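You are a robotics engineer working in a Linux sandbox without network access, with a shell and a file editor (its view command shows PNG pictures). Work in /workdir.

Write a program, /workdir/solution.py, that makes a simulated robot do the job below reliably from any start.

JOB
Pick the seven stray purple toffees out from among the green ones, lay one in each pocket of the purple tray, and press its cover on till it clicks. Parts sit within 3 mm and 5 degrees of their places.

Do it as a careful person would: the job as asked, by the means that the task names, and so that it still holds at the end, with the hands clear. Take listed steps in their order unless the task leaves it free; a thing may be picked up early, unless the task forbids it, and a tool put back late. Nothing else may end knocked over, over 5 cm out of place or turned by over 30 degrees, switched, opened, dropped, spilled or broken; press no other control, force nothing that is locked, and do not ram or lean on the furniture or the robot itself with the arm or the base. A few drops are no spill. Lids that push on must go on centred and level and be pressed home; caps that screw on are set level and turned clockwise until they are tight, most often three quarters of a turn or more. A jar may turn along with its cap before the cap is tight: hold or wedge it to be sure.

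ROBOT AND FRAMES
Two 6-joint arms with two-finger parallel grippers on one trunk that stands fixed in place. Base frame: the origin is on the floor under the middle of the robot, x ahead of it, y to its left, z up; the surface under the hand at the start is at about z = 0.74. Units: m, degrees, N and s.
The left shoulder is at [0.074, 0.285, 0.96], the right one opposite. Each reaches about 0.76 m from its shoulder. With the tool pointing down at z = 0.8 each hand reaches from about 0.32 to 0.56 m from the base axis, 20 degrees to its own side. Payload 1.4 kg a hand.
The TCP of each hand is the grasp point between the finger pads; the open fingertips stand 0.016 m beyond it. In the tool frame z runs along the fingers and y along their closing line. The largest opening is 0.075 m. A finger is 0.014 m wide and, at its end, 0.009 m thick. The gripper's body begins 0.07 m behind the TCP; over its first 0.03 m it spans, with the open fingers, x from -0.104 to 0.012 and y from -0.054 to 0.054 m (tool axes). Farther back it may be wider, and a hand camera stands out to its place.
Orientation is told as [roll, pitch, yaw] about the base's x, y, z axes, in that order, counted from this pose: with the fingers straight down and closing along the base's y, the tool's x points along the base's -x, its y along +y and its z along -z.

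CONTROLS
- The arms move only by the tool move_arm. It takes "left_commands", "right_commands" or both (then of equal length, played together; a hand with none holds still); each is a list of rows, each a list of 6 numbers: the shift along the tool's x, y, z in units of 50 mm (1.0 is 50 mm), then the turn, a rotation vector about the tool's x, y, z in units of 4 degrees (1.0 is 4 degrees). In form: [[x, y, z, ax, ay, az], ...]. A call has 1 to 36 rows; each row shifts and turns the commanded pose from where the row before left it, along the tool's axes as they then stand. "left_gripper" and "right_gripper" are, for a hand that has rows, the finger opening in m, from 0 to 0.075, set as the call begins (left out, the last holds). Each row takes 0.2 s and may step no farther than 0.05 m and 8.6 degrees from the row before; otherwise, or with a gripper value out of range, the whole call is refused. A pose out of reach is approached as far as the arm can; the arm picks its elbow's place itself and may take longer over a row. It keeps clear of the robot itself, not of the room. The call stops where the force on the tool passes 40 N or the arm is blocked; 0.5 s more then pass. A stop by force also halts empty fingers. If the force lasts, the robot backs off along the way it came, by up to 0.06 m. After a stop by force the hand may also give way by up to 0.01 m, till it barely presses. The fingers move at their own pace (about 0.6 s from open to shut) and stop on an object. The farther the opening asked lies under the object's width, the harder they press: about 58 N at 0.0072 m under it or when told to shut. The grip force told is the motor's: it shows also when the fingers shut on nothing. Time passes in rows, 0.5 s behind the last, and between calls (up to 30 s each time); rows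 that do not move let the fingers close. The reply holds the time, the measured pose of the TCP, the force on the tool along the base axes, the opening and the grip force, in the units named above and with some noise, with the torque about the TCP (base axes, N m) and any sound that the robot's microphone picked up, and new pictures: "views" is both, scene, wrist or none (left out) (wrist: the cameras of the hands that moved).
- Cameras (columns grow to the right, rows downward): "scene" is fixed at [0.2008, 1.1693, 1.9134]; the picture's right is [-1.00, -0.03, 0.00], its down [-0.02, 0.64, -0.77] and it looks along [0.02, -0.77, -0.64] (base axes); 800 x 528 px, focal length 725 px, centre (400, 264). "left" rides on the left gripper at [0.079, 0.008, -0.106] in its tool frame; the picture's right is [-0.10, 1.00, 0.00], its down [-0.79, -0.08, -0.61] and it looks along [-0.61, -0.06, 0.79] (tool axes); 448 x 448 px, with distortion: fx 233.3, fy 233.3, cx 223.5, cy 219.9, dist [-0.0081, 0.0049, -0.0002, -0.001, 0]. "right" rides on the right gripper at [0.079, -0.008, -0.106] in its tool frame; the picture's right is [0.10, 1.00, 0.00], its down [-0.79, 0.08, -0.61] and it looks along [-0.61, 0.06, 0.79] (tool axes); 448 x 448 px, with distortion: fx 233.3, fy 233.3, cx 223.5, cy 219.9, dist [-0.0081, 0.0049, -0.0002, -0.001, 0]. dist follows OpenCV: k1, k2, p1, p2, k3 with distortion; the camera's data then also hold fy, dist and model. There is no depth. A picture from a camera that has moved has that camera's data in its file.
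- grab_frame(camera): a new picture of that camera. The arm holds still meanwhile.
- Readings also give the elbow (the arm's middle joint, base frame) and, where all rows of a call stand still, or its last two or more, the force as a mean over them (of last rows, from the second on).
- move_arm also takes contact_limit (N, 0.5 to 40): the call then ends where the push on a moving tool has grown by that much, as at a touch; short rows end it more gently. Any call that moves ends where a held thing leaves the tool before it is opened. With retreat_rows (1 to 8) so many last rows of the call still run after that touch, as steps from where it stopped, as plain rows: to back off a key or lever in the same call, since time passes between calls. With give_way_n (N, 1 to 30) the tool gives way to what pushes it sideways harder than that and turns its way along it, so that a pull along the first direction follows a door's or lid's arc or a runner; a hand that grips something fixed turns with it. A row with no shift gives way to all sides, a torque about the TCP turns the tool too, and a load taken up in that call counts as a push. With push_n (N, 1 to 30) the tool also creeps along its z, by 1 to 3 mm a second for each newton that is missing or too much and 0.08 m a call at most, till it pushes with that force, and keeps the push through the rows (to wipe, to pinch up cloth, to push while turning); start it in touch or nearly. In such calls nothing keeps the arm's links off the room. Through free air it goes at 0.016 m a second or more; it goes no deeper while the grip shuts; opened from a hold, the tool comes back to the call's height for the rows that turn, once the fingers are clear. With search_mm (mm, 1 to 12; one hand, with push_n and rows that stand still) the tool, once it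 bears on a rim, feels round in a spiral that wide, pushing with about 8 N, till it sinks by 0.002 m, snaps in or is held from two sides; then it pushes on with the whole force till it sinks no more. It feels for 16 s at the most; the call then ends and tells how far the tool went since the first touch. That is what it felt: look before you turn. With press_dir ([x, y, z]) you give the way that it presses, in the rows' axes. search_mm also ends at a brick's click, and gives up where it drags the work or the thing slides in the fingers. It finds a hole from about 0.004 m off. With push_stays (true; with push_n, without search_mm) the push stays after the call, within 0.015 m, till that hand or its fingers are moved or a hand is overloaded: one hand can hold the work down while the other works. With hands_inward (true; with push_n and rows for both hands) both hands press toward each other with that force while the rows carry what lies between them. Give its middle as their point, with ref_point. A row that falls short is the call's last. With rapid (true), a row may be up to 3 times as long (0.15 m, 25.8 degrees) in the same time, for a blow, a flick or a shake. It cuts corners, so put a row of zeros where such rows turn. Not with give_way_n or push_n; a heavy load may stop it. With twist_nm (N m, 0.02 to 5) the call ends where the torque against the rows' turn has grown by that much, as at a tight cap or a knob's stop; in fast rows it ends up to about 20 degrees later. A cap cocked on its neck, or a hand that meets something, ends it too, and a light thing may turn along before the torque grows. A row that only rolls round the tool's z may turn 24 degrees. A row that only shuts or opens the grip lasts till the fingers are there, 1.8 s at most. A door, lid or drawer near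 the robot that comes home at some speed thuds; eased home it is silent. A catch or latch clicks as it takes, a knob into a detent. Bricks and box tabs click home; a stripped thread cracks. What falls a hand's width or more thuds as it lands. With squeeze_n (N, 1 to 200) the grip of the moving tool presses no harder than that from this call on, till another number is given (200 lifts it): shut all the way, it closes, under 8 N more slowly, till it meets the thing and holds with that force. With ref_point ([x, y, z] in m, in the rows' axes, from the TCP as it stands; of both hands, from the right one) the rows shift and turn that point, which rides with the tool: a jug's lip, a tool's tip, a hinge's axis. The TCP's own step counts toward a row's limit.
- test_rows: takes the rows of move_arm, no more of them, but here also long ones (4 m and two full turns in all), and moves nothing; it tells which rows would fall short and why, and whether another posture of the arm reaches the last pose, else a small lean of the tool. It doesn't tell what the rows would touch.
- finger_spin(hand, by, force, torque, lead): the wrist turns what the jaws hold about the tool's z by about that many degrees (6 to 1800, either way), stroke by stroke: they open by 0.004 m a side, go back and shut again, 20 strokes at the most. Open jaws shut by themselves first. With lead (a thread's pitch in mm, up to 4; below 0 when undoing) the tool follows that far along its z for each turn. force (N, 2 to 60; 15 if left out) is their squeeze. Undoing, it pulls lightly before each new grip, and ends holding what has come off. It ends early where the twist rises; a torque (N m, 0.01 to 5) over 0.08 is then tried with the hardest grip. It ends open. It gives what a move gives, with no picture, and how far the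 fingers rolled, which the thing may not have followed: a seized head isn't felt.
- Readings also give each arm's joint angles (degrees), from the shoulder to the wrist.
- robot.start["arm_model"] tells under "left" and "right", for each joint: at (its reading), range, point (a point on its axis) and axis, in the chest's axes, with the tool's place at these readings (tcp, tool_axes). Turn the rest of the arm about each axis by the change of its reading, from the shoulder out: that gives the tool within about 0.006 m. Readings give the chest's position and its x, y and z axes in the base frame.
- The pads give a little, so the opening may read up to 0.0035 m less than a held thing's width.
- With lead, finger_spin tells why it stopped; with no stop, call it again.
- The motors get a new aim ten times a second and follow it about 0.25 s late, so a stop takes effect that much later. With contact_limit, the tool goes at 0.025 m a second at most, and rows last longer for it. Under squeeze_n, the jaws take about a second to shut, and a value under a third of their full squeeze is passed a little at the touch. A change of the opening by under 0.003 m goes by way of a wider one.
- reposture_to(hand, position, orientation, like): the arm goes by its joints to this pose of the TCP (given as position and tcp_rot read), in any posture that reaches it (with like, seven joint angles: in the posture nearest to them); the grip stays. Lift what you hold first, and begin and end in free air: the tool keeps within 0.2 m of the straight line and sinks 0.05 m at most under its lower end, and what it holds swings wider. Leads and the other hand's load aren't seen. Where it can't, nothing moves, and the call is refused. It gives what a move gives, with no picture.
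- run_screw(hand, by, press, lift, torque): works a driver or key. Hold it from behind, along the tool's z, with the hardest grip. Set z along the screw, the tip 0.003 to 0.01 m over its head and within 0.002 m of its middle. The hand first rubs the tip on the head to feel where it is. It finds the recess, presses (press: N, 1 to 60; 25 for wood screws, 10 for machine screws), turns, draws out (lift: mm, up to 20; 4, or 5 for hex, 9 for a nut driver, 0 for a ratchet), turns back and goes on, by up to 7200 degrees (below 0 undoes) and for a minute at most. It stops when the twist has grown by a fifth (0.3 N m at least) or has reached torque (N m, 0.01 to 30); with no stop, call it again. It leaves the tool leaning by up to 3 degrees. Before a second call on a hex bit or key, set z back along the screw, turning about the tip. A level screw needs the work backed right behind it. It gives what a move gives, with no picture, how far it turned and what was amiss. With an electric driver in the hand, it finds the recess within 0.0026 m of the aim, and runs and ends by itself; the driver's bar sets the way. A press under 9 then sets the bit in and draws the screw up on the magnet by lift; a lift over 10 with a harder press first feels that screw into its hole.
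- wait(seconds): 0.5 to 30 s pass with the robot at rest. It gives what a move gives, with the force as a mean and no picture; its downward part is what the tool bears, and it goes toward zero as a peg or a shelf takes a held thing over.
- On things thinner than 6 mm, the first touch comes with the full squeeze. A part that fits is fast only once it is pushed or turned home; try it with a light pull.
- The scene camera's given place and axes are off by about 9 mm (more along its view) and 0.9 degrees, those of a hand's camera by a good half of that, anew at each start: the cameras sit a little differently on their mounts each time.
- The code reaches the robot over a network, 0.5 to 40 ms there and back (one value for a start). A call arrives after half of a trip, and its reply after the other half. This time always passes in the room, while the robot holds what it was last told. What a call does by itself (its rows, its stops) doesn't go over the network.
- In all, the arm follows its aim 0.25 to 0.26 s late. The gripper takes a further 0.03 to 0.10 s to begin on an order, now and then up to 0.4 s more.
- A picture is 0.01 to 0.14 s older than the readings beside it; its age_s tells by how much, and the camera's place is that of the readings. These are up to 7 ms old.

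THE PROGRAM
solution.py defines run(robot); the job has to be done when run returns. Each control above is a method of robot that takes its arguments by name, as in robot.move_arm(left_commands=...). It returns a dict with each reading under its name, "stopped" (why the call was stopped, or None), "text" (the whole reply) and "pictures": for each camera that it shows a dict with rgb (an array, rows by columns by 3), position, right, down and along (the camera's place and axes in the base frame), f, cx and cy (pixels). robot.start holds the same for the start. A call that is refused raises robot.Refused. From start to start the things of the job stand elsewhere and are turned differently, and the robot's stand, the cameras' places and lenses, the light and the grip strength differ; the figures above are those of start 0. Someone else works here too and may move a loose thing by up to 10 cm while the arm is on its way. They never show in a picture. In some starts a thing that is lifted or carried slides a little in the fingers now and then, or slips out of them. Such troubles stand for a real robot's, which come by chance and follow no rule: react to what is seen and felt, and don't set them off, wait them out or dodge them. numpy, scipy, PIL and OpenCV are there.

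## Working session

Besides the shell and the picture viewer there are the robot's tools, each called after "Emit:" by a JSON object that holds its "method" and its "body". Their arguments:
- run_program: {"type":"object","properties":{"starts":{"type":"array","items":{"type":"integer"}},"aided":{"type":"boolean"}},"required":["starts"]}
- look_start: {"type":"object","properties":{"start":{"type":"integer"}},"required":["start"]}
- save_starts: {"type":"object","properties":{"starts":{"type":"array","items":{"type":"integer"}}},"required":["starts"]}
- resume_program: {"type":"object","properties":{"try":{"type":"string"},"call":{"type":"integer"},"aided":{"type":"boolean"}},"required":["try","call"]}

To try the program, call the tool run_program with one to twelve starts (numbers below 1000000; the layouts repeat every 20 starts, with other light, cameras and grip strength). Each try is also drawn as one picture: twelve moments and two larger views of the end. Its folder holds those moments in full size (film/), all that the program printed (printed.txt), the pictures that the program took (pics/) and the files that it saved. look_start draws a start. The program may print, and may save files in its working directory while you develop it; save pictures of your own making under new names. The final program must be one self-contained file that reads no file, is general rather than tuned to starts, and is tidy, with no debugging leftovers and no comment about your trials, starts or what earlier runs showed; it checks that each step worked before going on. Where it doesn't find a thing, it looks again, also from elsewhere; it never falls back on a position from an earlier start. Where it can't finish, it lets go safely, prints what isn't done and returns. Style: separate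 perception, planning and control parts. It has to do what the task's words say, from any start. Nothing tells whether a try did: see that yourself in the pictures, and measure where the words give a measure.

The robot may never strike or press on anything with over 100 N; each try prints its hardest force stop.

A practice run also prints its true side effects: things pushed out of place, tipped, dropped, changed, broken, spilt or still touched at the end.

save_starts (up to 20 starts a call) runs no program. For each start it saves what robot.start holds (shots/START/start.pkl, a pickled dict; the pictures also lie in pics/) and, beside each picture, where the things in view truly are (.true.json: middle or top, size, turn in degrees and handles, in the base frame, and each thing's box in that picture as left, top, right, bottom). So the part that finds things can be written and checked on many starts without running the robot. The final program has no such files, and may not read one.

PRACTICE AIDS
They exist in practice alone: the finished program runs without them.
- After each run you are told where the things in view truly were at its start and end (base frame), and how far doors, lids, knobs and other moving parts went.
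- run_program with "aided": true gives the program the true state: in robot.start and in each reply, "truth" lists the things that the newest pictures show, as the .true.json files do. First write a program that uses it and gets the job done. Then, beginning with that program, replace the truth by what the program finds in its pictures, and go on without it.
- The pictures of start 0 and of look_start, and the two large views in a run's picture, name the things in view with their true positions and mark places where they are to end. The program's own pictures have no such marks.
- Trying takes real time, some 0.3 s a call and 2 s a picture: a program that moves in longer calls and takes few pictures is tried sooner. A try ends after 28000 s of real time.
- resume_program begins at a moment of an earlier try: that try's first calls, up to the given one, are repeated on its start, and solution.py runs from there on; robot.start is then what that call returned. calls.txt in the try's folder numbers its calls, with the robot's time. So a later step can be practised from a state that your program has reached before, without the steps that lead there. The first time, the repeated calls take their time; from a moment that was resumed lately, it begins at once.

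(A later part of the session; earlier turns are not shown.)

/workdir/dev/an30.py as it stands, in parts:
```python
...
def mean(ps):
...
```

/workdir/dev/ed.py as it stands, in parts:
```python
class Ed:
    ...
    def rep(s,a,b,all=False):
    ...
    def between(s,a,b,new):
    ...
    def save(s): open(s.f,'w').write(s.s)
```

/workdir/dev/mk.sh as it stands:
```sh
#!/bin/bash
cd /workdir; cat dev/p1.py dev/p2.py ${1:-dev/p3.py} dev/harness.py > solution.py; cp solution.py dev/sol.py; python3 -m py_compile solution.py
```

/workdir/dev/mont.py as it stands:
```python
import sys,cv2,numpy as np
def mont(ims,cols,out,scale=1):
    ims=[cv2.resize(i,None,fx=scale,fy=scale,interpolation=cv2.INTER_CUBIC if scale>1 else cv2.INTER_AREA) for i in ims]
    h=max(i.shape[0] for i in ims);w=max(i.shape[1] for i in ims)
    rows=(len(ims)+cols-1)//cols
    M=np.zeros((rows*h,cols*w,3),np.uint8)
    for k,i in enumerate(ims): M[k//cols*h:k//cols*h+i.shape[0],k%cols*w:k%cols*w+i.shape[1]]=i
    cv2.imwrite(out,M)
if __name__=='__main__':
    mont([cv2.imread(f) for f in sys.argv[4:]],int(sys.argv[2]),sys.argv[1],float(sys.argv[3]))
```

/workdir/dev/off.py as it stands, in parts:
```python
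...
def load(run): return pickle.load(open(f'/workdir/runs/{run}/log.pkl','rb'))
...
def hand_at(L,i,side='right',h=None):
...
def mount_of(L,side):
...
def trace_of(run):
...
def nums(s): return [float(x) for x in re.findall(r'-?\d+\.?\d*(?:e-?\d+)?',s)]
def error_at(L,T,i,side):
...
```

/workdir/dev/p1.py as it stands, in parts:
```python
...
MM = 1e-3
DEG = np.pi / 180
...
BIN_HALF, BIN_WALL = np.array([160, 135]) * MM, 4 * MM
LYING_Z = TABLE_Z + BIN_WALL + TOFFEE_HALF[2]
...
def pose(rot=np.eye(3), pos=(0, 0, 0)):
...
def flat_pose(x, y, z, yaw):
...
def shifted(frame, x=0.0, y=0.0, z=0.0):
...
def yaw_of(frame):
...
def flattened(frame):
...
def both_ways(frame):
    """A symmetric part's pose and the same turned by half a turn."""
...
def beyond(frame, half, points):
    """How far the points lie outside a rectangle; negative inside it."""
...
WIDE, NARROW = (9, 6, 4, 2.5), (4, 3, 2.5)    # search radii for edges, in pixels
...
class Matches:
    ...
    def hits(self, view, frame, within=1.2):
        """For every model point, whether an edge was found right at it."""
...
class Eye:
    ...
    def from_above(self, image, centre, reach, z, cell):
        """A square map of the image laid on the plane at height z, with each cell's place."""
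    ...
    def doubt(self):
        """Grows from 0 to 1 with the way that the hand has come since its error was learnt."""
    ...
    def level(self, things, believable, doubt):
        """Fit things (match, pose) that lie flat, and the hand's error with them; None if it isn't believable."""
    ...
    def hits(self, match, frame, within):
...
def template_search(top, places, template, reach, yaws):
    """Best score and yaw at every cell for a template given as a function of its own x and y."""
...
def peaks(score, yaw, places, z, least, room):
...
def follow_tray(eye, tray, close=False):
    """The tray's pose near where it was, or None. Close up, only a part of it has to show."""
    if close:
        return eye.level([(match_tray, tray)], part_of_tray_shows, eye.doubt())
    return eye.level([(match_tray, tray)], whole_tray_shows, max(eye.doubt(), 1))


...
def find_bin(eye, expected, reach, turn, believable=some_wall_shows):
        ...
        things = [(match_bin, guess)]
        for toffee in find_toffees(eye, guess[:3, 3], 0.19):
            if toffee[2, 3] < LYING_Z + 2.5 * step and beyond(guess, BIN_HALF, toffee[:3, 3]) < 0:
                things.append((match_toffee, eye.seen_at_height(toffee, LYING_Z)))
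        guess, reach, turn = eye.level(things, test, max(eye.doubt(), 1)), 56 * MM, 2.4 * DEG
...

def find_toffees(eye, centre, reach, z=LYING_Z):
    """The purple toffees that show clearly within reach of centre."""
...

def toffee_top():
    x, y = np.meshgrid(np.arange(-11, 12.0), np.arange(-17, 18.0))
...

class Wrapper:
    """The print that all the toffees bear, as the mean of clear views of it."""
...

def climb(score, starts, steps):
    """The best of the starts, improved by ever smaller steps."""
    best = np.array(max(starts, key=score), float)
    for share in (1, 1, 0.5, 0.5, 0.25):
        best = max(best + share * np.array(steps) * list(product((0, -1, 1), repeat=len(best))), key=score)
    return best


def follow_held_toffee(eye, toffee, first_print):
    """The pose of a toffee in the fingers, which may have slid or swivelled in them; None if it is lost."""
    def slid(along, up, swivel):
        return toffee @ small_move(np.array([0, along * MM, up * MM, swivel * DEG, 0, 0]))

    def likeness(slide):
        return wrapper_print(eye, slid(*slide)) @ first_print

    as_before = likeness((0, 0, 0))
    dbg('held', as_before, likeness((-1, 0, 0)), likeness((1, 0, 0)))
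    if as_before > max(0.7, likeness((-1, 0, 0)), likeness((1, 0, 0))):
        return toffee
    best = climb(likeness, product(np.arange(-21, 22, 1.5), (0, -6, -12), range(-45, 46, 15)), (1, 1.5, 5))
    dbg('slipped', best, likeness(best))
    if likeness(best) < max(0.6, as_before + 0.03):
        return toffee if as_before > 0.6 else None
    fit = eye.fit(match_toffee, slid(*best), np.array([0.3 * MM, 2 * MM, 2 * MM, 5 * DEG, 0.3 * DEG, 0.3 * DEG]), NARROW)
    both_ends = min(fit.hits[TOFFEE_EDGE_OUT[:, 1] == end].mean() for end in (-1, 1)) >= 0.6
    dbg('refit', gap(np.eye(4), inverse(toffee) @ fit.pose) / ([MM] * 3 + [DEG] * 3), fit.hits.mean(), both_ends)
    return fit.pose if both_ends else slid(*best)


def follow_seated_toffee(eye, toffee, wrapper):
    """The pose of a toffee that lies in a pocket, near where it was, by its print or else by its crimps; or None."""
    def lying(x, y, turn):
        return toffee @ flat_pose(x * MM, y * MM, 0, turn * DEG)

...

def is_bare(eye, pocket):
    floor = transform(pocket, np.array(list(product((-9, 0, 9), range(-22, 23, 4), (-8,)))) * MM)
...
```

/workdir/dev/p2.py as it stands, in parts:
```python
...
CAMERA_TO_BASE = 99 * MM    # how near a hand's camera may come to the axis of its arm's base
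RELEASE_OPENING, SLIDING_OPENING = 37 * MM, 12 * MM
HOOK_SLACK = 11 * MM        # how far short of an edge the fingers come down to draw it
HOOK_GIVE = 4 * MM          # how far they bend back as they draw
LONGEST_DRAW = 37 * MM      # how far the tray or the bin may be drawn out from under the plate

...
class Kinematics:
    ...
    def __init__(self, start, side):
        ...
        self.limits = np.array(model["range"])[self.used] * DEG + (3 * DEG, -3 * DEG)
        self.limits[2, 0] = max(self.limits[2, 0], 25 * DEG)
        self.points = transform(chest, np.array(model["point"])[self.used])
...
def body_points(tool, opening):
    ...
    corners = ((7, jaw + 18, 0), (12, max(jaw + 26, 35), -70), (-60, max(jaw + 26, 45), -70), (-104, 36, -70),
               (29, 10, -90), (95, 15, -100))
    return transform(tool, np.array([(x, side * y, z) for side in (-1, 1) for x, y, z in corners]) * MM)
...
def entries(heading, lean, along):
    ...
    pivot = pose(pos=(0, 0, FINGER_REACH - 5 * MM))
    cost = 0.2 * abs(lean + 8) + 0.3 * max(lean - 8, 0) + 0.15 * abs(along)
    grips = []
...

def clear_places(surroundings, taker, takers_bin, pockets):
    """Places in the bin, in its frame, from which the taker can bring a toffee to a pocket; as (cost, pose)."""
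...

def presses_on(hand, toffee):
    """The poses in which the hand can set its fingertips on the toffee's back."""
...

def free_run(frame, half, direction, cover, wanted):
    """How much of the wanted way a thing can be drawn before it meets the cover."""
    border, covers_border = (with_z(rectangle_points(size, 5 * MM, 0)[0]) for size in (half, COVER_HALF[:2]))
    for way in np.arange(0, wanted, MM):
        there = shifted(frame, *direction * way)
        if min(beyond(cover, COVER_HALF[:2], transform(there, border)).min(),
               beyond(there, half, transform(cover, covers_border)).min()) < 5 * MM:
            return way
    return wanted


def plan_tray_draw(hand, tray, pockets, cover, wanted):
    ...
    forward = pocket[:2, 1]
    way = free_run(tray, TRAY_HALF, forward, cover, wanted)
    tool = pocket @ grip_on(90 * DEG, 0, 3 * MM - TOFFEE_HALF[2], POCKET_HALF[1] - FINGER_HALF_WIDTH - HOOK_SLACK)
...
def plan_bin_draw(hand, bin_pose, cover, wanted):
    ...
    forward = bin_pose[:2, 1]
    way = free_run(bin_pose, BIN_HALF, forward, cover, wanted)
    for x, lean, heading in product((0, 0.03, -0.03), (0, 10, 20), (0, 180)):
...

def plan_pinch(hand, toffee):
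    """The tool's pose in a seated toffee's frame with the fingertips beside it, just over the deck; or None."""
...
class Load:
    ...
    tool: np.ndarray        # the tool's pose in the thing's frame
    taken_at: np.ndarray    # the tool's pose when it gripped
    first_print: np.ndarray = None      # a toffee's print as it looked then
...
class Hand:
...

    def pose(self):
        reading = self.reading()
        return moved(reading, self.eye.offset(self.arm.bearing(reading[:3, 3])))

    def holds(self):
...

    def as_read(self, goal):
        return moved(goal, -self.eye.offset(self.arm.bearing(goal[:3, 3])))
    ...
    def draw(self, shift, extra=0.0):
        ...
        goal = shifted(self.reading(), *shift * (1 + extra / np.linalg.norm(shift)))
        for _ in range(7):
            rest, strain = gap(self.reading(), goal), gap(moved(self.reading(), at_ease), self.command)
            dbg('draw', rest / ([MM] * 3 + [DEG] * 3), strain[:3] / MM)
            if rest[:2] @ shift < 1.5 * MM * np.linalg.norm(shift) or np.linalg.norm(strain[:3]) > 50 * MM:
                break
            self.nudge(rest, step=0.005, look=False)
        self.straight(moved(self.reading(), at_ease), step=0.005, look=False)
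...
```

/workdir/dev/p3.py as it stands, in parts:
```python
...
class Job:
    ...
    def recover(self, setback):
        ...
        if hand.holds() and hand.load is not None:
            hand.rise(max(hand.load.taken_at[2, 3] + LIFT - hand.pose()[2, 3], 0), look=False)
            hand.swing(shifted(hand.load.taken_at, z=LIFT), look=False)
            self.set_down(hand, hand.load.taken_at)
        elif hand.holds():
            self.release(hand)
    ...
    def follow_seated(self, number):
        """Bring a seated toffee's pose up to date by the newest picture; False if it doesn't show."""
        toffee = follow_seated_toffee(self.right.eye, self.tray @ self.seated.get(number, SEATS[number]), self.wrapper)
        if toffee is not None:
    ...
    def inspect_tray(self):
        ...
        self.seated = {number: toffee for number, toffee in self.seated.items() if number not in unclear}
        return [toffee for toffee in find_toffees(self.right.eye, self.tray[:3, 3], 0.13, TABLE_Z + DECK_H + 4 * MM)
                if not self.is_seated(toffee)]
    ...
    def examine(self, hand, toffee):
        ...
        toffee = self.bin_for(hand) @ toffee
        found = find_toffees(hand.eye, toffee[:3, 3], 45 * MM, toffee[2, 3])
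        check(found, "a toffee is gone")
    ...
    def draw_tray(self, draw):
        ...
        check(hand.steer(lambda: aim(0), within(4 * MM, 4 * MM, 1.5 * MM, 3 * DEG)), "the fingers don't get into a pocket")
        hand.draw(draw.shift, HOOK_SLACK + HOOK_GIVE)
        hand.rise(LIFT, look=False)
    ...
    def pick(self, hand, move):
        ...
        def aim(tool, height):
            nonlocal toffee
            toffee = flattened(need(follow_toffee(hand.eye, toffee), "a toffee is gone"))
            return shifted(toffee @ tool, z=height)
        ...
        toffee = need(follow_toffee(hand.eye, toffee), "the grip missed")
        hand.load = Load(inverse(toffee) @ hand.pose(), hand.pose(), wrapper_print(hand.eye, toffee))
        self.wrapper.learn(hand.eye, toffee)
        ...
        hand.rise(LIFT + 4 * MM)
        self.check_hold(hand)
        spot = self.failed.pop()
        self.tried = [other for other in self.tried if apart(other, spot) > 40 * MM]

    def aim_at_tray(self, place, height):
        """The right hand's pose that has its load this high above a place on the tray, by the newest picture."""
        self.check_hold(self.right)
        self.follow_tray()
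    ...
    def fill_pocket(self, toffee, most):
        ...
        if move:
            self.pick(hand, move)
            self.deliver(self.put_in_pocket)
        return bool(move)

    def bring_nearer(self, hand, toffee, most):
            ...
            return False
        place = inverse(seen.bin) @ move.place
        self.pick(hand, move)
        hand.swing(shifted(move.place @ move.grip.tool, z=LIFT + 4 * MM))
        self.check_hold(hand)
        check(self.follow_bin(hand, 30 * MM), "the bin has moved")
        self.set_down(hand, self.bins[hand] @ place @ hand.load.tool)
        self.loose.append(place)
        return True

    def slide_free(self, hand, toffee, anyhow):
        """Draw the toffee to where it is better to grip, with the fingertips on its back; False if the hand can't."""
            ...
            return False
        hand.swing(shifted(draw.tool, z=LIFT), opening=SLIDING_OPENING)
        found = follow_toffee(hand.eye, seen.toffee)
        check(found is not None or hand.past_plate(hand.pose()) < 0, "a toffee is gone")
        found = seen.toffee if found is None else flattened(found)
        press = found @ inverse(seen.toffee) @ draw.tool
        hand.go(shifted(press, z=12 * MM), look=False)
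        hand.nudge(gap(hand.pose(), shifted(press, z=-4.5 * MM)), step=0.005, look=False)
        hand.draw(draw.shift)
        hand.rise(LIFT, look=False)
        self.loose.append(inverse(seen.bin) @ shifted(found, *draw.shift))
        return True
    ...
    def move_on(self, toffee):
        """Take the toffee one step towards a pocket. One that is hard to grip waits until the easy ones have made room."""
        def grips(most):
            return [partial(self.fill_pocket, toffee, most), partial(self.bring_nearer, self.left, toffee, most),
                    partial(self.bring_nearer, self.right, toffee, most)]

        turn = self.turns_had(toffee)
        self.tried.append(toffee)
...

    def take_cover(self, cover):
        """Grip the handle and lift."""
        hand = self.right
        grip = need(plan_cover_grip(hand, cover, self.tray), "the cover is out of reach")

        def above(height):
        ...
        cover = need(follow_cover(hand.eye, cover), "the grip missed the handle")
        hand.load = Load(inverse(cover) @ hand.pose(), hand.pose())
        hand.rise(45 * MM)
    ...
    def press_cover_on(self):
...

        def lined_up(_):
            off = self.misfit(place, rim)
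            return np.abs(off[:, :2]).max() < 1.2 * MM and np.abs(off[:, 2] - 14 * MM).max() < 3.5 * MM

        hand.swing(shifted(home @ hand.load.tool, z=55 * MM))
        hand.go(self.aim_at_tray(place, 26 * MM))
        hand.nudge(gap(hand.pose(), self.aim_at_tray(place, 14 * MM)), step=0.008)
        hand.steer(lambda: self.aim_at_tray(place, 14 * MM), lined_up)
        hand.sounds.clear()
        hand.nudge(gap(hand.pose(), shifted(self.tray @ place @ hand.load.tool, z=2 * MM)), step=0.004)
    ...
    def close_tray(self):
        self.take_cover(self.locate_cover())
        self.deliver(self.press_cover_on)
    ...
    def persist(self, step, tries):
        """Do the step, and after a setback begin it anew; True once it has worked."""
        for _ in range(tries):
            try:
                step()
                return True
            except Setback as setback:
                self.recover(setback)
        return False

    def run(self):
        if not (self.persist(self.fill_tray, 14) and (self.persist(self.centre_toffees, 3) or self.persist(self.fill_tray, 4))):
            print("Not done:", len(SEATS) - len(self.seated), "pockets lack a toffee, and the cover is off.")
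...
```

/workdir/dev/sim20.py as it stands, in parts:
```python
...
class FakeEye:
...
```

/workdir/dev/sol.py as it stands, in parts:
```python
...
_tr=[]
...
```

```bash
cd /workdir/dev && cat > an34.py <<'EOF'
import pickle,glob,numpy as np
from collections import defaultdict
B=defaultdict(list);S=defaultdict(int)
for f in sorted(glob.glob('../runs/02[01]_*/log.pkl')+glob.glob('../runs/01[89]_*/log.pkl')):
    L=pickle.load(open(f,'rb'))
    for i,(n,k,r,who) in enumerate(L[1:],1):
        h='left' if 'left_commands' in k else 'right'
        if n!='move_arm' or 'views' in k: continue
        e=r[h+'_joint angles'][3]
        b=int(e//4*4) if e<64 else 64
        B[b].append(np.linalg.norm(r[h+'_force']))
        if r['stopped']: S[b]+=1; print(f[8:22],i,who[-40:],e,r['stopped'][:50])
for b in sorted(B): print(b,len(B[b]),np.percentile(B[b],[50,90,100]).round(1),S[b])
EOF
python3 an34.py
```

```text
020_start0/log 454 centre_toffees>centre_toffee>steer>nudge 138.3 stopped in row 1 (right hand): the held thing left
020_start0/log 493 centre_toffees>centre_toffee>steer>nudge 118.1 stopped in row 1 (right hand): the held thing left
020_start8/log 636 persist>move_on>fill_pocket>pick>grip 131.9 stopped in row 1 (right hand): the held thing left
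021_start2/log 691 centre_toffees>centre_toffee>steer>nudge 129.7 stopped in row 1 (right hand): the held thing left
021_start2/log 732 persist>take_cover>steer>nudge 31.7 stopped in row 1 (right hand): the force on the to
021_start2/log 735 persist>recover>rise 31.7 stopped in row 2 (right hand): the force on the to
021_start2/log 745 persist>take_cover>steer>nudge 29.9 stopped in row 2 (right hand): the force on the to
021_start2/log 748 persist>take_cover>steer>nudge 33.4 stopped in row 2 (right hand): the force on the to
021_start2/log 752 persist>recover>rise 29.7 stopped in row 2 (right hand): the force on the to
021_start2/log 764 persist>take_cover>steer>nudge 34.4 stopped in row 2 (right hand): the force on the to
021_start2/log 769 persist>recover>rise 29.1 stopped in row 2 (right hand): the force on the to
021_start23/lo 786 persist>recover>set_down>release>grip 87.9 stopped in row 1 (right hand): the force on the to
16 2 [1.5 1.7 1.8] 0
20 3 [6.  6.6 6.8] 0
24 19 [5.  8.2 8.8] 0
28 35 [ 7.9 10.3 10.6] 5
32 46 [ 7.7 10.3 12. ] 2
36 87 [ 7.7 10.7 11.7] 0
40 168 [ 6.3 10.5 12.2] 0
44 206 [ 5.4 10.2 12.4] 0
48 241 [ 5.3  9.9 12.3] 0
52 193 [ 4.5  9.1 11.3] 0
56 219 [ 4.8  9.2 11.2] 0
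60 192 [ 4.6  8.1 11.1] 0
64 5867 [ 2.4  5.7 28.3] 5
```

```bash
cd /workdir/dev && for p in p1 p2 p3; do cp $p.py ${p}_v5.py; done; cat ed.py; ./tr.sh 021_start23 776 790 170; cat > /tmp/edit1.py <<'EOF'
import sys; sys.path.insert(0,'/workdir/dev')
from ed import Ed
e=Ed('p1.py')
e.rep('''    if close:
        return eye.level([(match_tray, tray)], part_of_tray_shows, eye.doubt())
    return eye.level([(match_tray, tray)], whole_tray_shows, max(eye.doubt(), 1))
''','''    if close and eye.doubt() > 0.4:
        span = np.arange(-15, 16, 3) * MM
        tray = max((shifted(tray, x, y) for x, y in product(span, span)), key=lambda guess: eye.hits(match_tray, guess, 3).sum())
    if close:
        return eye.level([(match_tray, tray)], part_of_tray_shows, eye.doubt())
    return eye.level([(match_tray, tray)], whole_tray_shows, max(eye.doubt(), 1))
''')
e.rep('''        for toffee in find_toffees(eye, guess[:3, 3], 0.19):
            if toffee[2, 3] < LYING_Z + 2.5 * step and beyond(guess, BIN_HALF, toffee[:3, 3]) < 0:
''','''        for toffee, hits in (fit_toffee(eye, likely) for likely in likely_toffees(eye, guess[:3, 3], 0.19)):
            if hits.mean() > 0.55 and toffee[2, 3] < LYING_Z + 2.5 * step and beyond(guess, BIN_HALF, toffee[:3, 3]) < 0:
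''')
e.between('def find_toffees(eye','def toffee_top','''def likely_toffees(eye, centre, reach, z=LYING_Z):
    """Rough poses of what looks like a purple toffee within reach of centre."""
    top, places = eye.from_above(crimp_colour(eye.view), centre, reach + 0.04, z, 2 * MM)
    score, yaw = template_search(top, places, toffee_template, 0.042, np.arange(0, 180, 6) * DEG)
    score[np.linalg.norm(places - centre[:2], axis=2) > reach] = 0
    return peaks(score, yaw, places, z, 0.45, (0.027, 0.05))


def recognise_toffee(eye, wrapper, guess):
    """A toffee's pose near the guess by its crimps or, where they are partly hidden, by its print; or None."""
    fit = fit_toffee(eye, guess)
    by_print = None if fit.hits.mean() > 0.7 else wrapper.find(eye, flattened(guess))
    dbg('toffee', fit.pose[:3, 3] / MM, yaw_of(fit.pose) / DEG, fit.hits.mean(), None if by_print is None else np.r_[by_print[:3, 3] / MM, yaw_of(by_print) / DEG])
    return fit.pose if by_print is None and fit.hits.mean() > 0.55 else by_print


def find_toffees(eye, wrapper, centre, reach, z=LYING_Z):
    found = [recognise_toffee(eye, wrapper, guess) for guess in likely_toffees(eye, centre, reach, z)]
    return [toffee for toffee in found if toffee is not None]


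def follow_toffee(eye, wrapper, toffee):
    """The toffee's pose near where it was, or None."""
    for guess in [toffee] + likely_toffees(eye, toffee[:3, 3], 15 * MM, toffee[2, 3]):
        found = recognise_toffee(eye, wrapper, guess)
        if found is not None:
            return max(both_ways(found), key=lambda way: way[:3, 0] @ toffee[:3, 0])
    return None


''')
e.between('class Wrapper:','def follow_held_toffee','''def climb(score, starts, steps):
    """The best of the starts, improved by ever smaller steps."""
    best = np.array(max(starts, key=score), float)
    for share in (1, 1, 0.5, 0.5, 0.25):
        best = max(best + share * np.array(steps) * list(product((0, -1, 1), repeat=len(best))), key=score)
    return best


class Wrapper:
    """The print that all the toffees bear, as the mean of clear views of it."""

    def __init__(self):
        self.sum = np.zeros(2 * TOFFEE_TOP.size)

    def learn(self, eye, toffee):
        if eye.hits(match_toffee, toffee, 1.2).mean() > 0.8:
            self.sum += max((wrapper_print(eye, way) for way in both_ways(toffee)), key=self.sum.dot)

    def find(self, eye, guess):
        """The pose, near the guess and at its height, of a toffee that shows the print; or None."""
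        def lying(x, y, turn):
            return guess @ flat_pose(x * MM, y * MM, 0, turn * DEG)

        def likeness(offset):
            return max(wrapper_print(eye, way) @ self.sum for way in both_ways(lying(*offset))) / np.linalg.norm(self.sum)

        if not self.sum.any():
            return None
        best = climb(likeness, product(np.arange(-6, 7, 1.5), np.arange(-12, 13, 1.5), (0,)), (1, 1, 3))
        dbg('print', best, likeness(best))
        return lying(*best) if likeness(best) > 0.62 else None


''')
e.between('def follow_seated_toffee','def is_bare','''def follow_seated_toffee(eye, wrapper, toffee):
    """The pose of a toffee that lies in a pocket, near where it was, by its print or else by its crimps; or None."""
    by_print = wrapper.find(eye, toffee)
    if by_print is not None:
        return by_print
    fit = eye.fit(match_toffee, toffee, np.array([2 * MM, 4 * MM, 0.1 * MM, 0.1 * DEG, 0.1 * DEG, 3 * DEG]), WIDE)
    return flattened(fit.pose) if fit.hits.mean() > 0.55 else None


''')
e.save()
EOF
python3 /tmp/edit1.py
```

```text
class Ed:
    def __init__(s,f): s.f='/workdir/dev/'+f; s.s=open(s.f).read()
    def rep(s,a,b,all=False):
        assert a in s.s,a
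        s.s=s.s.replace(a,b) if all else s.s.replace(a,b,1)
    def between(s,a,b,new):
        i=s.s.index(a);j=s.s.index(b,i) if b else len(s.s)
        s.s=s.s[:i]+new+s.s[j:]
    def before(s,a,new): s.rep(a,new+a)
    def save(s): open(s.f,'w').write(s.s)
776 917.4 persist>put_in_pocket>steer>nudge r [0.296, -0.3013, 0.7866] [1.4, -20.8, -1.2] F[0.3, 0.2, 1.0] w0.0305 g17.2 
 # held 0.9 0.83 0.86
 # level match_tray 1 [266.88 -346.2 740.] -90.87 77 370 [-2.61 -4.28 5.28] True
 # steer [-0.65 -1.12 -19.83 0.32 -0.13 -0.1]
777 918.4 persist>recover>rise r [0.2953, -0.3027, 0.8172] [1.3, -20.8, -1.2] F[0.4, 0.5, -1.0] w0.0305 g17.2 
780 923.5 persist>recover r [0.3331, 0.074, 0.823] [4.0, -21.9, 76.3] F[0.1, 0.0, -1.2] w0.0305 g17.9 
782 925.1 persist>recover>set_down>go r [0.3362, 0.0758, 0.7894] [3.8, -22.5, 76.2] F[0.4, -0.6, 5.7] w0.0305 g17.3 
784 927.4 persist>recover>set_down>nudge r [0.3376, 0.0806, 0.7671] [3.8, -23.0, 76.4] F[-0.3, 0.9, 8.9] w0.0305 g17.7 
786 929.0 persist>recover>set_down>release>grip r [0.3339, 0.0769, 0.7568] [4.8, -21.6, 76.1] F[-0.1, -0.9, 0.7] w0.0374 g0.1 stopped in row 1 (right hand): the force on 
788 931.0 persist>recover>set_down>release>rise r [0.3337, 0.0759, 0.8136] [4.9, -21.3, 76.1] F[1.6, 1.0, -1.1] w0.0374 g0.1 
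790 932.5 persist>recover>rise r [0.3339, 0.0757, 0.8234] [4.8, -21.4, 76.1] F[-1.0, -2.5, -2.1] w0.0374 g0.1 
```

```bash
cd /workdir/dev && cat > /tmp/edit2.py <<'EOF'
import sys; sys.path.insert(0,'/workdir/dev')
from ed import Ed
e=Ed('p2.py')
e.rep('''HOOK_GIVE = 4 * MM          # how far they bend back as they draw
''','')
e.rep('max(self.limits[2, 0], 25 * DEG)','max(self.limits[2, 0], LEAST_ELBOW)')
e.rep('''RELEASE_OPENING, SLIDING''','''LEAST_ELBOW = 38 * DEG      # a straighter arm swings, and misjudges forces
RELEASE_OPENING, SLIDING''')
e.rep('(29, 10, -90), (95, 15, -100))','(29, 10, -90), (108, 15, -100))')
e.rep('0.3 * max(lean - 8, 0) + 0.15','0.3 * max(lean - 8, 0) + 0.6 * max(lean - 16, 0) + 0.15')
e.between('def clear_places','def presses_on','''LAYING_ROOM = np.vstack([TOFFEE_FOOT, with_z(rectangle_points(np.array([30, 14]) * MM, 7 * MM, 0)[0])])    # with the fingers


def clear_places(surroundings, taker, takers_bin, pockets):
    """Places in the bin, in its frame, from which the taker can bring a toffee to a pocket; as (cost, pose)."""
    spots = np.array(list(product(range(-110, 111, 5), range(-85, 91, 5), (0,)))) * MM
    scored = []
    for yaw in np.arange(0, 180, 15) * DEG:
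        place = flat_pose(0, 0, LYING_Z - TABLE_Z, yaw)
        rooms = surroundings.room(transform(surroundings.bin, transform(place, LAYING_ROOM) + spots[:, None]))
        for spot, room in zip(spots[rooms > 0], rooms[rooms > 0]):
            scored.append((min(room, 12 * MM) - 0.03 * taker.arm.distance(transform(takers_bin, spot)), shifted(place, *spot)))
    tried, places = [], []
    for _, place in sorted(scored, key=lambda pair: -pair[0]):
        if len(tried) < 14 and all(apart(place, other) > 25 * MM or abs(wrap(yaw_of(place) - yaw_of(other), np.pi)) > 40 * DEG
                                   for other in tried):
            tried.append(place)
            grips = ranked_grips(surroundings.bin @ place, surroundings, 8 * MM)
            moves = [plan_move(taker, shifted(takers_bin @ place, x, y), grips, pockets) for x, y in ((-0.008, 0), (0.008, 0.008))]
            if None not in moves:
                cramped = 8 * MM - surroundings.room(transform(surroundings.bin @ place, LAYING_ROOM))
                places.append((max(move.cost for move in moves) + max(cramped / MM, 0), place))
    return places


def roomiest_place_near(place, surroundings):
    shifts = np.array(list(product(range(-16, 17, 2), range(-16, 17, 2), (0,)))) * MM
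    rooms = np.minimum(surroundings.room(transform(place, LAYING_ROOM) + shifts[:, None]), 10 * MM)
    best = np.argmax(rooms - 0.15 * np.linalg.norm(shifts, axis=1))
    dbg('roomiest', shifts[best] / MM, rooms[best] / MM, rooms[len(rooms) // 2] / MM)
    return shifted(place, *shifts[best]) if rooms[best] > 0 else place


''')
e.rep('''def free_run(frame, half, direction, cover, wanted):
    """How much of the wanted way a thing can be drawn before it meets the cover."""
    border, covers_border = (with_z(rectangle_points(size, 5 * MM, 0)[0]) for size in (half, COVER_HALF[:2]))
    for way in np.arange(0, wanted, MM):
        there = shifted(frame, *direction * way)
        if min(beyond(cover, COVER_HALF[:2], transform(there, border)).min(),
               beyond(there, half, transform(cover, covers_border)).min()) < 5 * MM:
            return way
    return wanted
''','''def free_run(frame, half, direction, wanted, other, others_half):
    """How much of the wanted way a thing can be drawn before it meets the other one."""
    border, others_border = (with_z(rectangle_points(size, 5 * MM, 0)[0]) for size in (half, others_half))
    for way in np.arange(0, wanted, MM):
        there = shifted(frame, *direction * way)
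        if min(beyond(other, others_half, transform(there, border)).min(),
               beyond(there, half, transform(other, others_border)).min()) < 5 * MM:
            return way
    return wanted
''')
e.rep('free_run(tray, TRAY_HALF, forward, cover, wanted)','free_run(tray, TRAY_HALF, forward, wanted, cover, COVER_HALF[:2])')
e.rep('free_run(bin_pose, BIN_HALF, forward, cover, wanted)','free_run(bin_pose, BIN_HALF, forward, wanted, cover, COVER_HALF[:2])')
e.rep('''def plan_pinch(''','''def plan_cover_draw(hand, cover, tray, bin_pose):
    """The fingertips on the near part of the cover's top, and the shift with which they draw it towards the arm."""
    bearing = hand.arm.bearing(cover[:3, 3])
    for turn in np.array([0, 30, -30]) * DEG:
        inward = -np.array([np.cos(bearing + turn), np.sin(bearing + turn)])
        way = min(free_run(cover, COVER_HALF[:2], inward, 70 * MM, *other) for other in ((tray, TRAY_HALF), (bin_pose, BIN_HALF)))
        for lean in np.array([0, 10, 20, 30, 40]) * DEG:
            tool = pose(pos=cover[:3, 3] + (*inward * 55 * MM, 0)) @ grip_on(bearing, lean, 2 * COVER_HALF[2])
            if way > 15 * MM and hand.can_work_at(tool, SLIDING_OPENING, 40 * MM):
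                return Draw(tool, inward * way)
    return None


def plan_pinch(''')
e.rep("taken_at: np.ndarray    # the tool's pose when it gripped","taken_at: np.ndarray    # the tool's pose as it was read when it gripped")
e.rep('''    def pose(self):
        reading = self.reading()
        return moved(reading, self.eye.offset(self.arm.bearing(reading[:3, 3])))
''','''    def pose(self):
        return self.as_believed(self.reading())
''')
e.rep('''    def as_read(self, goal):''','''    def as_believed(self, reading):
        return moved(reading, self.eye.offset(self.arm.bearing(reading[:3, 3])))

    def as_read(self, goal):''')
e.rep('''        for _ in range(7):
            rest, strain''','''        for attempt in range(10):
            rest, strain''')
e.rep('''            if rest[:2] @ shift < 1.5 * MM *''','''            if rest[:2] @ shift < 3 * MM *''')
e.rep('self.nudge(rest, step=0.005, look=False)','self.nudge(rest * (1 if attempt == 0 else 0.6), step=0.005, look=False)')
e.save()

e=Ed('p3.py')
e.rep('HOOK_SLACK + HOOK_GIVE','HOOK_SLACK',True)
e.rep('''            hand.rise(max(hand.load.taken_at[2, 3] + LIFT - hand.pose()[2, 3], 0), look=False)
            hand.swing(shifted(hand.load.taken_at, z=LIFT), look=False)
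            self.set_down(hand, hand.load.taken_at)
''','''            taken_at = hand.as_believed(hand.load.taken_at)
            hand.rise(max(taken_at[2, 3] + LIFT - hand.pose()[2, 3], 0), look=False)
            hand.swing(shifted(taken_at, z=LIFT), look=False)
            self.set_down(hand, taken_at)
''')
e.rep('follow_seated_toffee(self.right.eye, self.tray @ self.seated.get(number, SEATS[number]), self.wrapper)','follow_seated_toffee(self.right.eye, self.wrapper, self.tray @ self.seated.get(number, SEATS[number]))')
e.rep('find_toffees(self.right.eye, ','find_toffees(self.right.eye, self.wrapper, ',True)
e.rep('find_toffees(hand.eye, ','find_toffees(hand.eye, self.wrapper, ',True)
e.rep('follow_toffee(hand.eye, ','follow_toffee(hand.eye, self.wrapper, ',True)
e.rep('hand.pose(), hand.pose(), wrapper_print','hand.pose(), hand.reading(), wrapper_print')
e.rep('Load(inverse(cover) @ hand.pose(), hand.pose())','Load(inverse(cover) @ hand.pose(), hand.reading())')
e.rep('''        self.check_hold(hand)
        spot = self.failed.pop()
        self.tried = [other for other in self.tried if apart(other, spot) > 40 * MM]
''','''        self.check_hold(hand)

    def note_success(self):
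        """The last grip has got its toffee to where it was to go."""
        spot = self.failed.pop()
        self.tried = [other for other in self.tried if apart(other, spot) > 40 * MM]
''')
e.rep('''            self.deliver(self.put_in_pocket)
''','''            self.deliver(self.put_in_pocket)
            self.note_success()
''')
e.rep('''        hand.swing(shifted(move.place @ move.grip.tool, z=LIFT + 4 * MM))
        self.check_hold(hand)
        check(self.follow_bin(hand, 30 * MM), "the bin has moved")
        self.set_down(hand, self.bins[hand] @ place @ hand.load.tool)
        self.loose.append(place)
        return True
''','''        self.lay_in_bin(hand, inverse(seen.bin) @ move.place)
        self.note_success()
        return True

    def lay_in_bin(self, hand, place):
        """Lay the held toffee on the place, after a look at it past the toffee."""
        above = shifted(self.bins[hand] @ place @ hand.load.tool, z=LIFT + 4 * MM)
        away = flattened(above @ pose(FINGERS_DOWN))[:2, 0]
        lookouts = [shifted(above, *away * way * MM, up * MM) for way, up in ((55, 5), (40, 25), (25, 50))]
        lookouts = [tool for tool in lookouts if hand.reaches(tool, RELEASE_OPENING) and hand.past_plate(tool) > 0]
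        hand.swing(lookouts[0] if lookouts else above)
        self.check_hold(hand)
        check(self.follow_bin(hand, 30 * MM), "the bin has moved")
        place = self.bins[hand] @ place
        if lookouts:
            place = roomiest_place_near(place, Surroundings(hand.eye, self.bins[hand], self.tray, place[:3, 3], 0.07))
            hand.go(shifted(place @ hand.load.tool, z=LIFT), look=False)
        self.set_down(hand, place @ hand.load.tool)
        self.loose.append(inverse(self.bins[hand]) @ place)
''')
e.rep('''        place = inverse(seen.bin) @ move.place
        self.pick(hand, move)
''','''        self.pick(hand, move)
''')
e.rep('''        def grips(most):
            return [partial(self.fill_pocket, toffee, most), partial(self.bring_nearer, self.left, toffee, most),
                    partial(self.bring_nearer, self.right, toffee, most)]
''','''        def grips(most):
            direct = [partial(self.fill_pocket, toffee, most)]
            by_stages = [partial(self.bring_nearer, hand, toffee, most) for hand in (self.left, self.right)]
            return direct + by_stages if turn % 2 else by_stages + direct
''')
e.rep('''        hand.swing(shifted(draw.tool, z=LIFT), opening=SLIDING_OPENING)
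''','''        hand.swing(shifted(draw.tool, z=LIFT), opening=SLIDING_OPENING)
''')
e.rep('''        press = found @ inverse(seen.toffee) @ draw.tool
        hand.go(shifted(press, z=12 * MM), look=False)
        hand.nudge(gap(hand.pose(), shifted(press, z=-4.5 * MM)), step=0.005, look=False)
        hand.draw(draw.shift)
        hand.rise(LIFT, look=False)
''','''        self.slide(hand, draw._replace(tool=found @ inverse(seen.toffee) @ draw.tool))
''')
e.rep('''    def slide_free(''','''    def slide(self, hand, draw):
        """Press the fingertips on a thing and draw it along."""
        hand.go(shifted(draw.tool, z=12 * MM), look=False)
        hand.nudge(gap(hand.pose(), shifted(draw.tool, z=-4.5 * MM)), step=0.005, look=False)
        hand.draw(draw.shift)
        hand.rise(LIFT, look=False)

    def slide_free(''')
e.rep('''    def take_cover(self, cover):
        """Grip the handle and lift."""
        hand = self.right
        grip = need(plan_cover_grip(hand, cover, self.tray), "the cover is out of reach")
''','''    def reach_cover(self):
        """The cover and a grip on it. If it lies too far away for one, it is drawn nearer."""
        hand = self.right
        for _ in range(4):
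            cover = self.locate_cover()
            grip = plan_cover_grip(hand, cover, self.tray)
            if grip is not None:
                return cover, grip
            draw = need(plan_cover_draw(hand, cover, self.tray, self.bins[hand]), "the cover is out of reach")
            dbg('cover draw', draw.shift / MM)
            hand.swing(shifted(draw.tool, z=40 * MM), opening=SLIDING_OPENING, look=False)
            self.slide(hand, draw)
        raise Setback("the cover is out of reach")

    def take_cover(self):
        """Grip the handle and lift."""
        hand, (cover, grip) = self.right, self.reach_cover()
''')
e.rep('self.take_cover(self.locate_cover())','self.take_cover()')
e.rep('''        def lined_up(_):
            off = self.misfit(place, rim)
            return np.abs(off[:, :2]).max() < 1.2 * MM and np.abs(off[:, 2] - 14 * MM).max() < 3.5 * MM
''','''        def lined_up(height, _):
            off = self.misfit(place, rim)
            return np.abs(off[:, :2]).max() < 1.2 * MM and np.abs(off[:, 2] - height).max() < 3 * MM
''')
e.rep('''        hand.nudge(gap(hand.pose(), self.aim_at_tray(place, 14 * MM)), step=0.008)
        hand.steer(lambda: self.aim_at_tray(place, 14 * MM), lined_up)
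''','''        for height in (16 * MM, 11 * MM):
            hand.steer(partial(self.aim_at_tray, place, height), partial(lined_up, height), tries=5)
''')
e.rep('''        """Do the step, and after a setback begin it anew; True once it has worked."""
        for _ in range(tries):
            try:
                step()
                return True
            except Setback as setback:
                self.recover(setback)
        return False
''','''        """Do the step, and after a setback begin it anew, so many times while no further pocket gets filled."""
        left, most_seated = tries, len(self.seated)
        while left > 0:
            try:
                step()
                return True
            except Setback as setback:
                self.recover(setback)
            left = tries if len(self.seated) > most_seated else left - 1
            most_seated = max(most_seated, len(self.seated))
        return False
''')
e.rep('self.persist(self.fill_tray, 14)','self.persist(self.fill_tray, 10)')
e.save()
EOF
python3 /tmp/edit2.py && ./mk.sh; grep -n "COVER_LOOKOUTS =" p3.py
```

```text
25:    COVER_LOOKOUTS = [(0.52, -0.3), (0.5, -0.5), (0.4, -0.3), (0.5, -0.12), (0.3, -0.35), (0.35, -0.55), (0.35, 0.0)]
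```

```bash
cd /workdir/dev && python3 - <<'EOF'
from ed import Ed
e=Ed('p3.py')
e.rep("COVER_LOOKOUTS = [(0.52, -0.3), (0.5, -0.5), (0.4, -0.3), (0.5, -0.12), (0.3, -0.35), (0.35, -0.55), (0.35, 0.0)]","COVER_LOOKOUTS = [(0.52, -0.3), (0.5, -0.5), (0.62, -0.33), (0.4, -0.3), (0.52, -0.12), (0.58, -0.55), (0.3, -0.35),\n                      (0.35, -0.55), (0.35, 0.0)]")
e.save()
EOF
./mk.sh; (python3 sim20.py 0 1 2 3 4 5 6 7 8 9 > /tmp/sa.txt 2>&1; python3 sim20.py 10 11 12 13 14 15 16 17 18 19 > /tmp/sb.txt 2>&1) &
cat > an35.py <<'EOF'
from off import *
import time
for run in ('021_start17','021_start2','021_start23'):
    L=load(run);T=trace_of(run);h=mount_of(L,'right');last=None;n=0
    for i in sorted(T):
        for l in T[i]:
            if l.startswith('level match_tray'):
                v=nums(l)
                if l.endswith('False') and 'put_in_pocket' in L[i][3] and n<5:
                    n+=1
                    hand_at(L,i,'right',h); h.eye.error=error_at(L,T,i-1,'right'); h.eye.levelled_at=pose()
                    t=time.time(); r=follow_tray(h.eye,last,True); print(run,i,(last[:2,3]/MM),sol._tr[-1],round(time.time()-t,1))
                if l.endswith('True'): last=flat_pose(v[1]*MM,v[2]*MM,TABLE_Z,v[4]*DEG)
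for x,y in Job.COVER_LOOKOUTS: print(x,y,viewpoint(h,np.array((x,y,TABLE_Z+HANDLE_H)),.24,rise=.33) is not None)
EOF
python3 an35.py
```

```text
021_start17 126 [ 263.9  -252.82]    # level match_tray 1 [ 267.96 -260.21  740.  ] -96.25 237 370 [-1.14 -2.75 -6.72] True 1.6
021_start17 385 [ 276.38 -258.09]    # level match_tray 1 [ 264.8  -259.85  740.  ] -96.23 171 370 [-2.   -2.23 -4.79] True 1.6
021_start2 75 [ 261.29 -288.82]    # level match_tray 1 [ 269.42 -296.76  740.  ] -92.33 237 370 [ 0.75  4.88 -5.9 ] True 1.5
021_start2 81 [ 264.27 -293.73]    # level match_tray 1 [ 269.39 -296.81  740.  ] -92.35 220 370 [ 0.72  4.97 -5.83] True 1.4
021_start2 391 [ 264.6  -293.41]    # level match_tray 1 [ 267.46 -300.9   740.  ] -91.98 209 370 [ 1.44  4.88 -0.87] True 1.8
021_start23 299 [ 271.8  -341.48]    # level match_tray 1 [ 267.19 -345.47  740.  ] -90.73 111 370 [-2.37 -4.2   5.1 ] True 1.5
021_start23 305 [ 271.66 -342.29]    # level match_tray 1 [ 267.1  -345.37  740.  ] -90.74 112 370 [-2.39 -4.18  5.11] True 1.1
021_start23 384 [ 272.09 -341.77]    # level match_tray 1 [ 266.93 -345.6   740.  ] -90.77 114 370 [-2.39 -4.11  5.02] True 1.1
021_start23 474 [ 272.36 -341.96]    # level match_tray 1 [ 267.06 -345.55  740.  ] -90.74 112 370 [-2.38 -4.16  5.07] True 1.6
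021_start23 577 [ 272.54 -342.07]    # level match_tray 1 [ 267.06 -345.46  740.  ] -90.7 112 370 [-2.44 -4.26  5.2 ] True 1.3
0.52 -0.3 True
0.5 -0.5 True
0.62 -0.33 True
0.4 -0.3 True
0.52 -0.12 True
0.58 -0.55 True
0.3 -0.35 True
0.35 -0.55 True
0.35 0.0 True
```

```bash
cd /workdir/dev && cat > an36.py <<'EOF'
from off import *
import time
for run in sys.argv[1:]:
    L=load(run);T=trace_of(run);H={s:mount_of(L,s) for s in ('left','right')};last=None;W=Wrapper()
    for i in sorted(T):
        side='left' if 'left_commands' in L[i][1] else 'right'; h=H[side]
        for l in T[i][:3]:
            if l.startswith('toffee ['):
                v=nums(l); p=flat_pose(v[0]*MM,v[1]*MM,v[2]*MM,v[3]*DEG)
                hand_at(L,i,side,h); h.eye.error=error_at(L,T,i,side)
                if v[4]>.85: W.learn(h.eye,p)
                if v[4]<.62 and last is not None and apart(last,p)<.03:
                    n=len(sol._tr); r=follow_toffee(h.eye,W,last); print(run,i,side[0],last[:3,3]/MM,' '.join(x[4:] for x in sol._tr[n:])[:170]); 
                    if r is not None: last=r
                else: last=p
                break
EOF
python3 an36.py 021_start13 021_start2 021_start10
```

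```text
021_start13 273 r [320.29 170.98 752.71]  print [-0.25  0.25  1.5 ] 0.7  toffee [320.39 171.2  752.78] 173.52 0.58 [320.51 170.7  752.71 174.96]
021_start13 297 r [391.19 131.71 752.46]  print [ 0.25 -0.25  1.5 ] 0.76  toffee [391.39 131.23 752.76] 13.52 0.58 [391.49 131.52 752.46  14.9 ]
021_start13 299 r [391.49 131.52 752.46]  print [-0.5   0.   -2.25] 0.75  toffee [390.58 131.13 752.73] 13.63 0.5 [391.01 131.4  752.46  12.65]
021_start13 323 r [320.46 171.12 753.85]  print [-0.75  0.5   0.  ] 0.72  toffee [320.91 170.99 753.96] 173.56 0.56 [321.15 170.54 753.85 173.68]
021_start13 346 r [390.27 131.71 752.94]  print [ 0.5  -1.25  0.  ] 0.79  toffee [390.83 130.93 752.69] 13.44 0.61 [391.05 130.61 752.94  13.52]
021_start13 348 r [391.05 130.61 752.94]  print [-1.5   1.25  0.  ] 0.76  toffee [389.1  131.06 753.02] 13.21 0.56 [389.3  131.48 752.94  13.52]
021_start13 405 l [302.32 178.44 750.82]  print [-1.5  0.   1.5] 0.95  toffee [302.88 176.04 747.77] 171.1 0.47 [303.81 178.24 750.82 173.74]
021_start13 433 l [301.36 178.61 750.81]  print [-2.25 -0.25  1.5 ] 0.95  toffee [303.04 178.05 750.66] 172.32 0.58 [303.62 178.57 750.81 174.18]
021_start13 435 l [303.62 178.57 750.81]  print [-0.25  0.    0.  ] 0.95  toffee [302.99 177.32 749.68] 171.94 0.58 [303.87 178.55 750.81 174.18]
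021_start13 437 l [303.87 178.55 750.81]  print [-0.25  0.    0.  ] 0.95  toffee [303.76 178.08 751.16] 172.42 0.58 [304.12 178.52 750.81 174.18]
021_start13 439 l [304.12 178.52 750.81]  print [-0.5 -1.   0. ] 0.96  toffee [304.14 178.78 750.5 ] 172.93 0.56 [304.72 179.46 750.81 174.18]
021_start13 441 l [304.72 179.46 750.81]  print [-0.5 -0.5  0. ] 0.96  toffee [304.07 177.7  748.74] 171.63 0.39 [305.27 179.91 750.81 174.18]
021_start2 231 l [337.44 -79.21 752.54]  print [ 4.75 -0.25  9.75] 0.77  toffee [334.77 -77.21 758.18] 97.29 0.44 [337.06 -74.47 752.54 107.39]
021_start2 295 r [316.84  78.81 743.75]  print [-0.5  4.   0. ] 0.77  toffee [316.8   78.79 742.34] 6.57 0.56 [315.93  82.74 743.75   5.86]
021_start2 298 r [315.93  82.74 743.75]  print [ 0.25 -0.5   0.75] 0.75  toffee [317.1   78.2  742.75] 6.85 0.56 [316.23  82.27 743.75   6.61]
021_start2 300 r [316.23  82.27 743.75]  print [ 0.75  0.25 -4.5 ] 0.76  toffee [317.75  84.67 734.42] 8.98 0.42 [316.95  82.6  743.75   2.11]
021_start2 513 r [318.27  79.8  753.2 ]  print [-1.25  4.25 -0.75] 0.81  toffee [317.49  78.44 754.38] 6.97 0.53 [316.56  83.89 753.2    5.53]
021_start2 515 r [316.56  83.89 753.2 ]  print [-0.25  0.25 -1.5 ] 0.8  toffee [317.35  79.07 753.75] 7.16 0.53 [316.29  84.11 753.2    4.03]
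021_start2 550 r [316.29  84.11 753.2 ]  print [ 1.5  -2.    3.75] 0.78  toffee [317.58  79.46 749.27] 3.3 0.58 [317.93  82.22 753.2    7.78]
021_start2 552 r [317.93  82.22 753.2 ]  print [-0.5 -0.5  0. ] 0.75  toffee [318.19  78.37 750.87] 5.75 0.56 [317.5   81.66 753.2    7.78]
021_start2 554 r [317.5   81.66 753.2 ]  print [ 0.   -0.25 -3.75] 0.74  toffee [318.18  85.28 739.89] 8.72 0.47 [317.53  81.41 753.2    4.03]
021_start2 580 r [317.53  81.41 753.2 ]  print [0.75 0.75 0.75] 0.79  toffee [318.47  78.58 750.65] 4.29 0.53 [318.23  82.21 753.2    4.78]
021_start2 583 r [318.23  82.21 753.2 ]  print [ 0.25 -2.5   0.  ] 0.75  toffee [319.18  81.5  757.4 ] 3.03 0.36 [318.69  79.74 753.2    4.78]
021_start2 597 r [318.69  79.74 753.2 ]  print [-1.25  3.75  0.  ] 0.8  toffee [318.    79.34 752.1 ] 6.13 0.56 [317.13  83.38 753.2    4.78]
021_start2 599 r [317.13  83.38 753.2 ]  print [-0.75  0.25  0.  ] 0.8  toffee [317.27  79.13 752.48] 6.85 0.56 [316.36  83.56 753.2    4.78]
021_start2 601 r [316.36  83.56 753.2 ]  print [-0.25 -0.5  -1.5 ] 0.78  toffee [316.15  78.57 752.63] 4.6 0.53 [316.15  83.04 753.2    3.28]
021_start2 616 r [316.15  83.04 753.2 ]  print [ 9.   -3.75  3.75] 0.81  toffee [323.35  77.06 745.96] -3.33 0.53 [325.35  79.81 753.2    7.03]
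021_start10 240 r [352.82 -82.   753.33]  print [ 7.5  -3.25  9.75] 0.64  toffee [354.32 -80.56 753.68] 108.6 0.31 [353.85 -73.89 753.33 115.97]
021_start10 485 l [339.6  174.62 748.32]  print [-0.25  0.75  0.  ] 0.96  toffee [339.6  172.4  745.21] 168.1 0.58 [339.7  173.84 748.32 169.  ]
```

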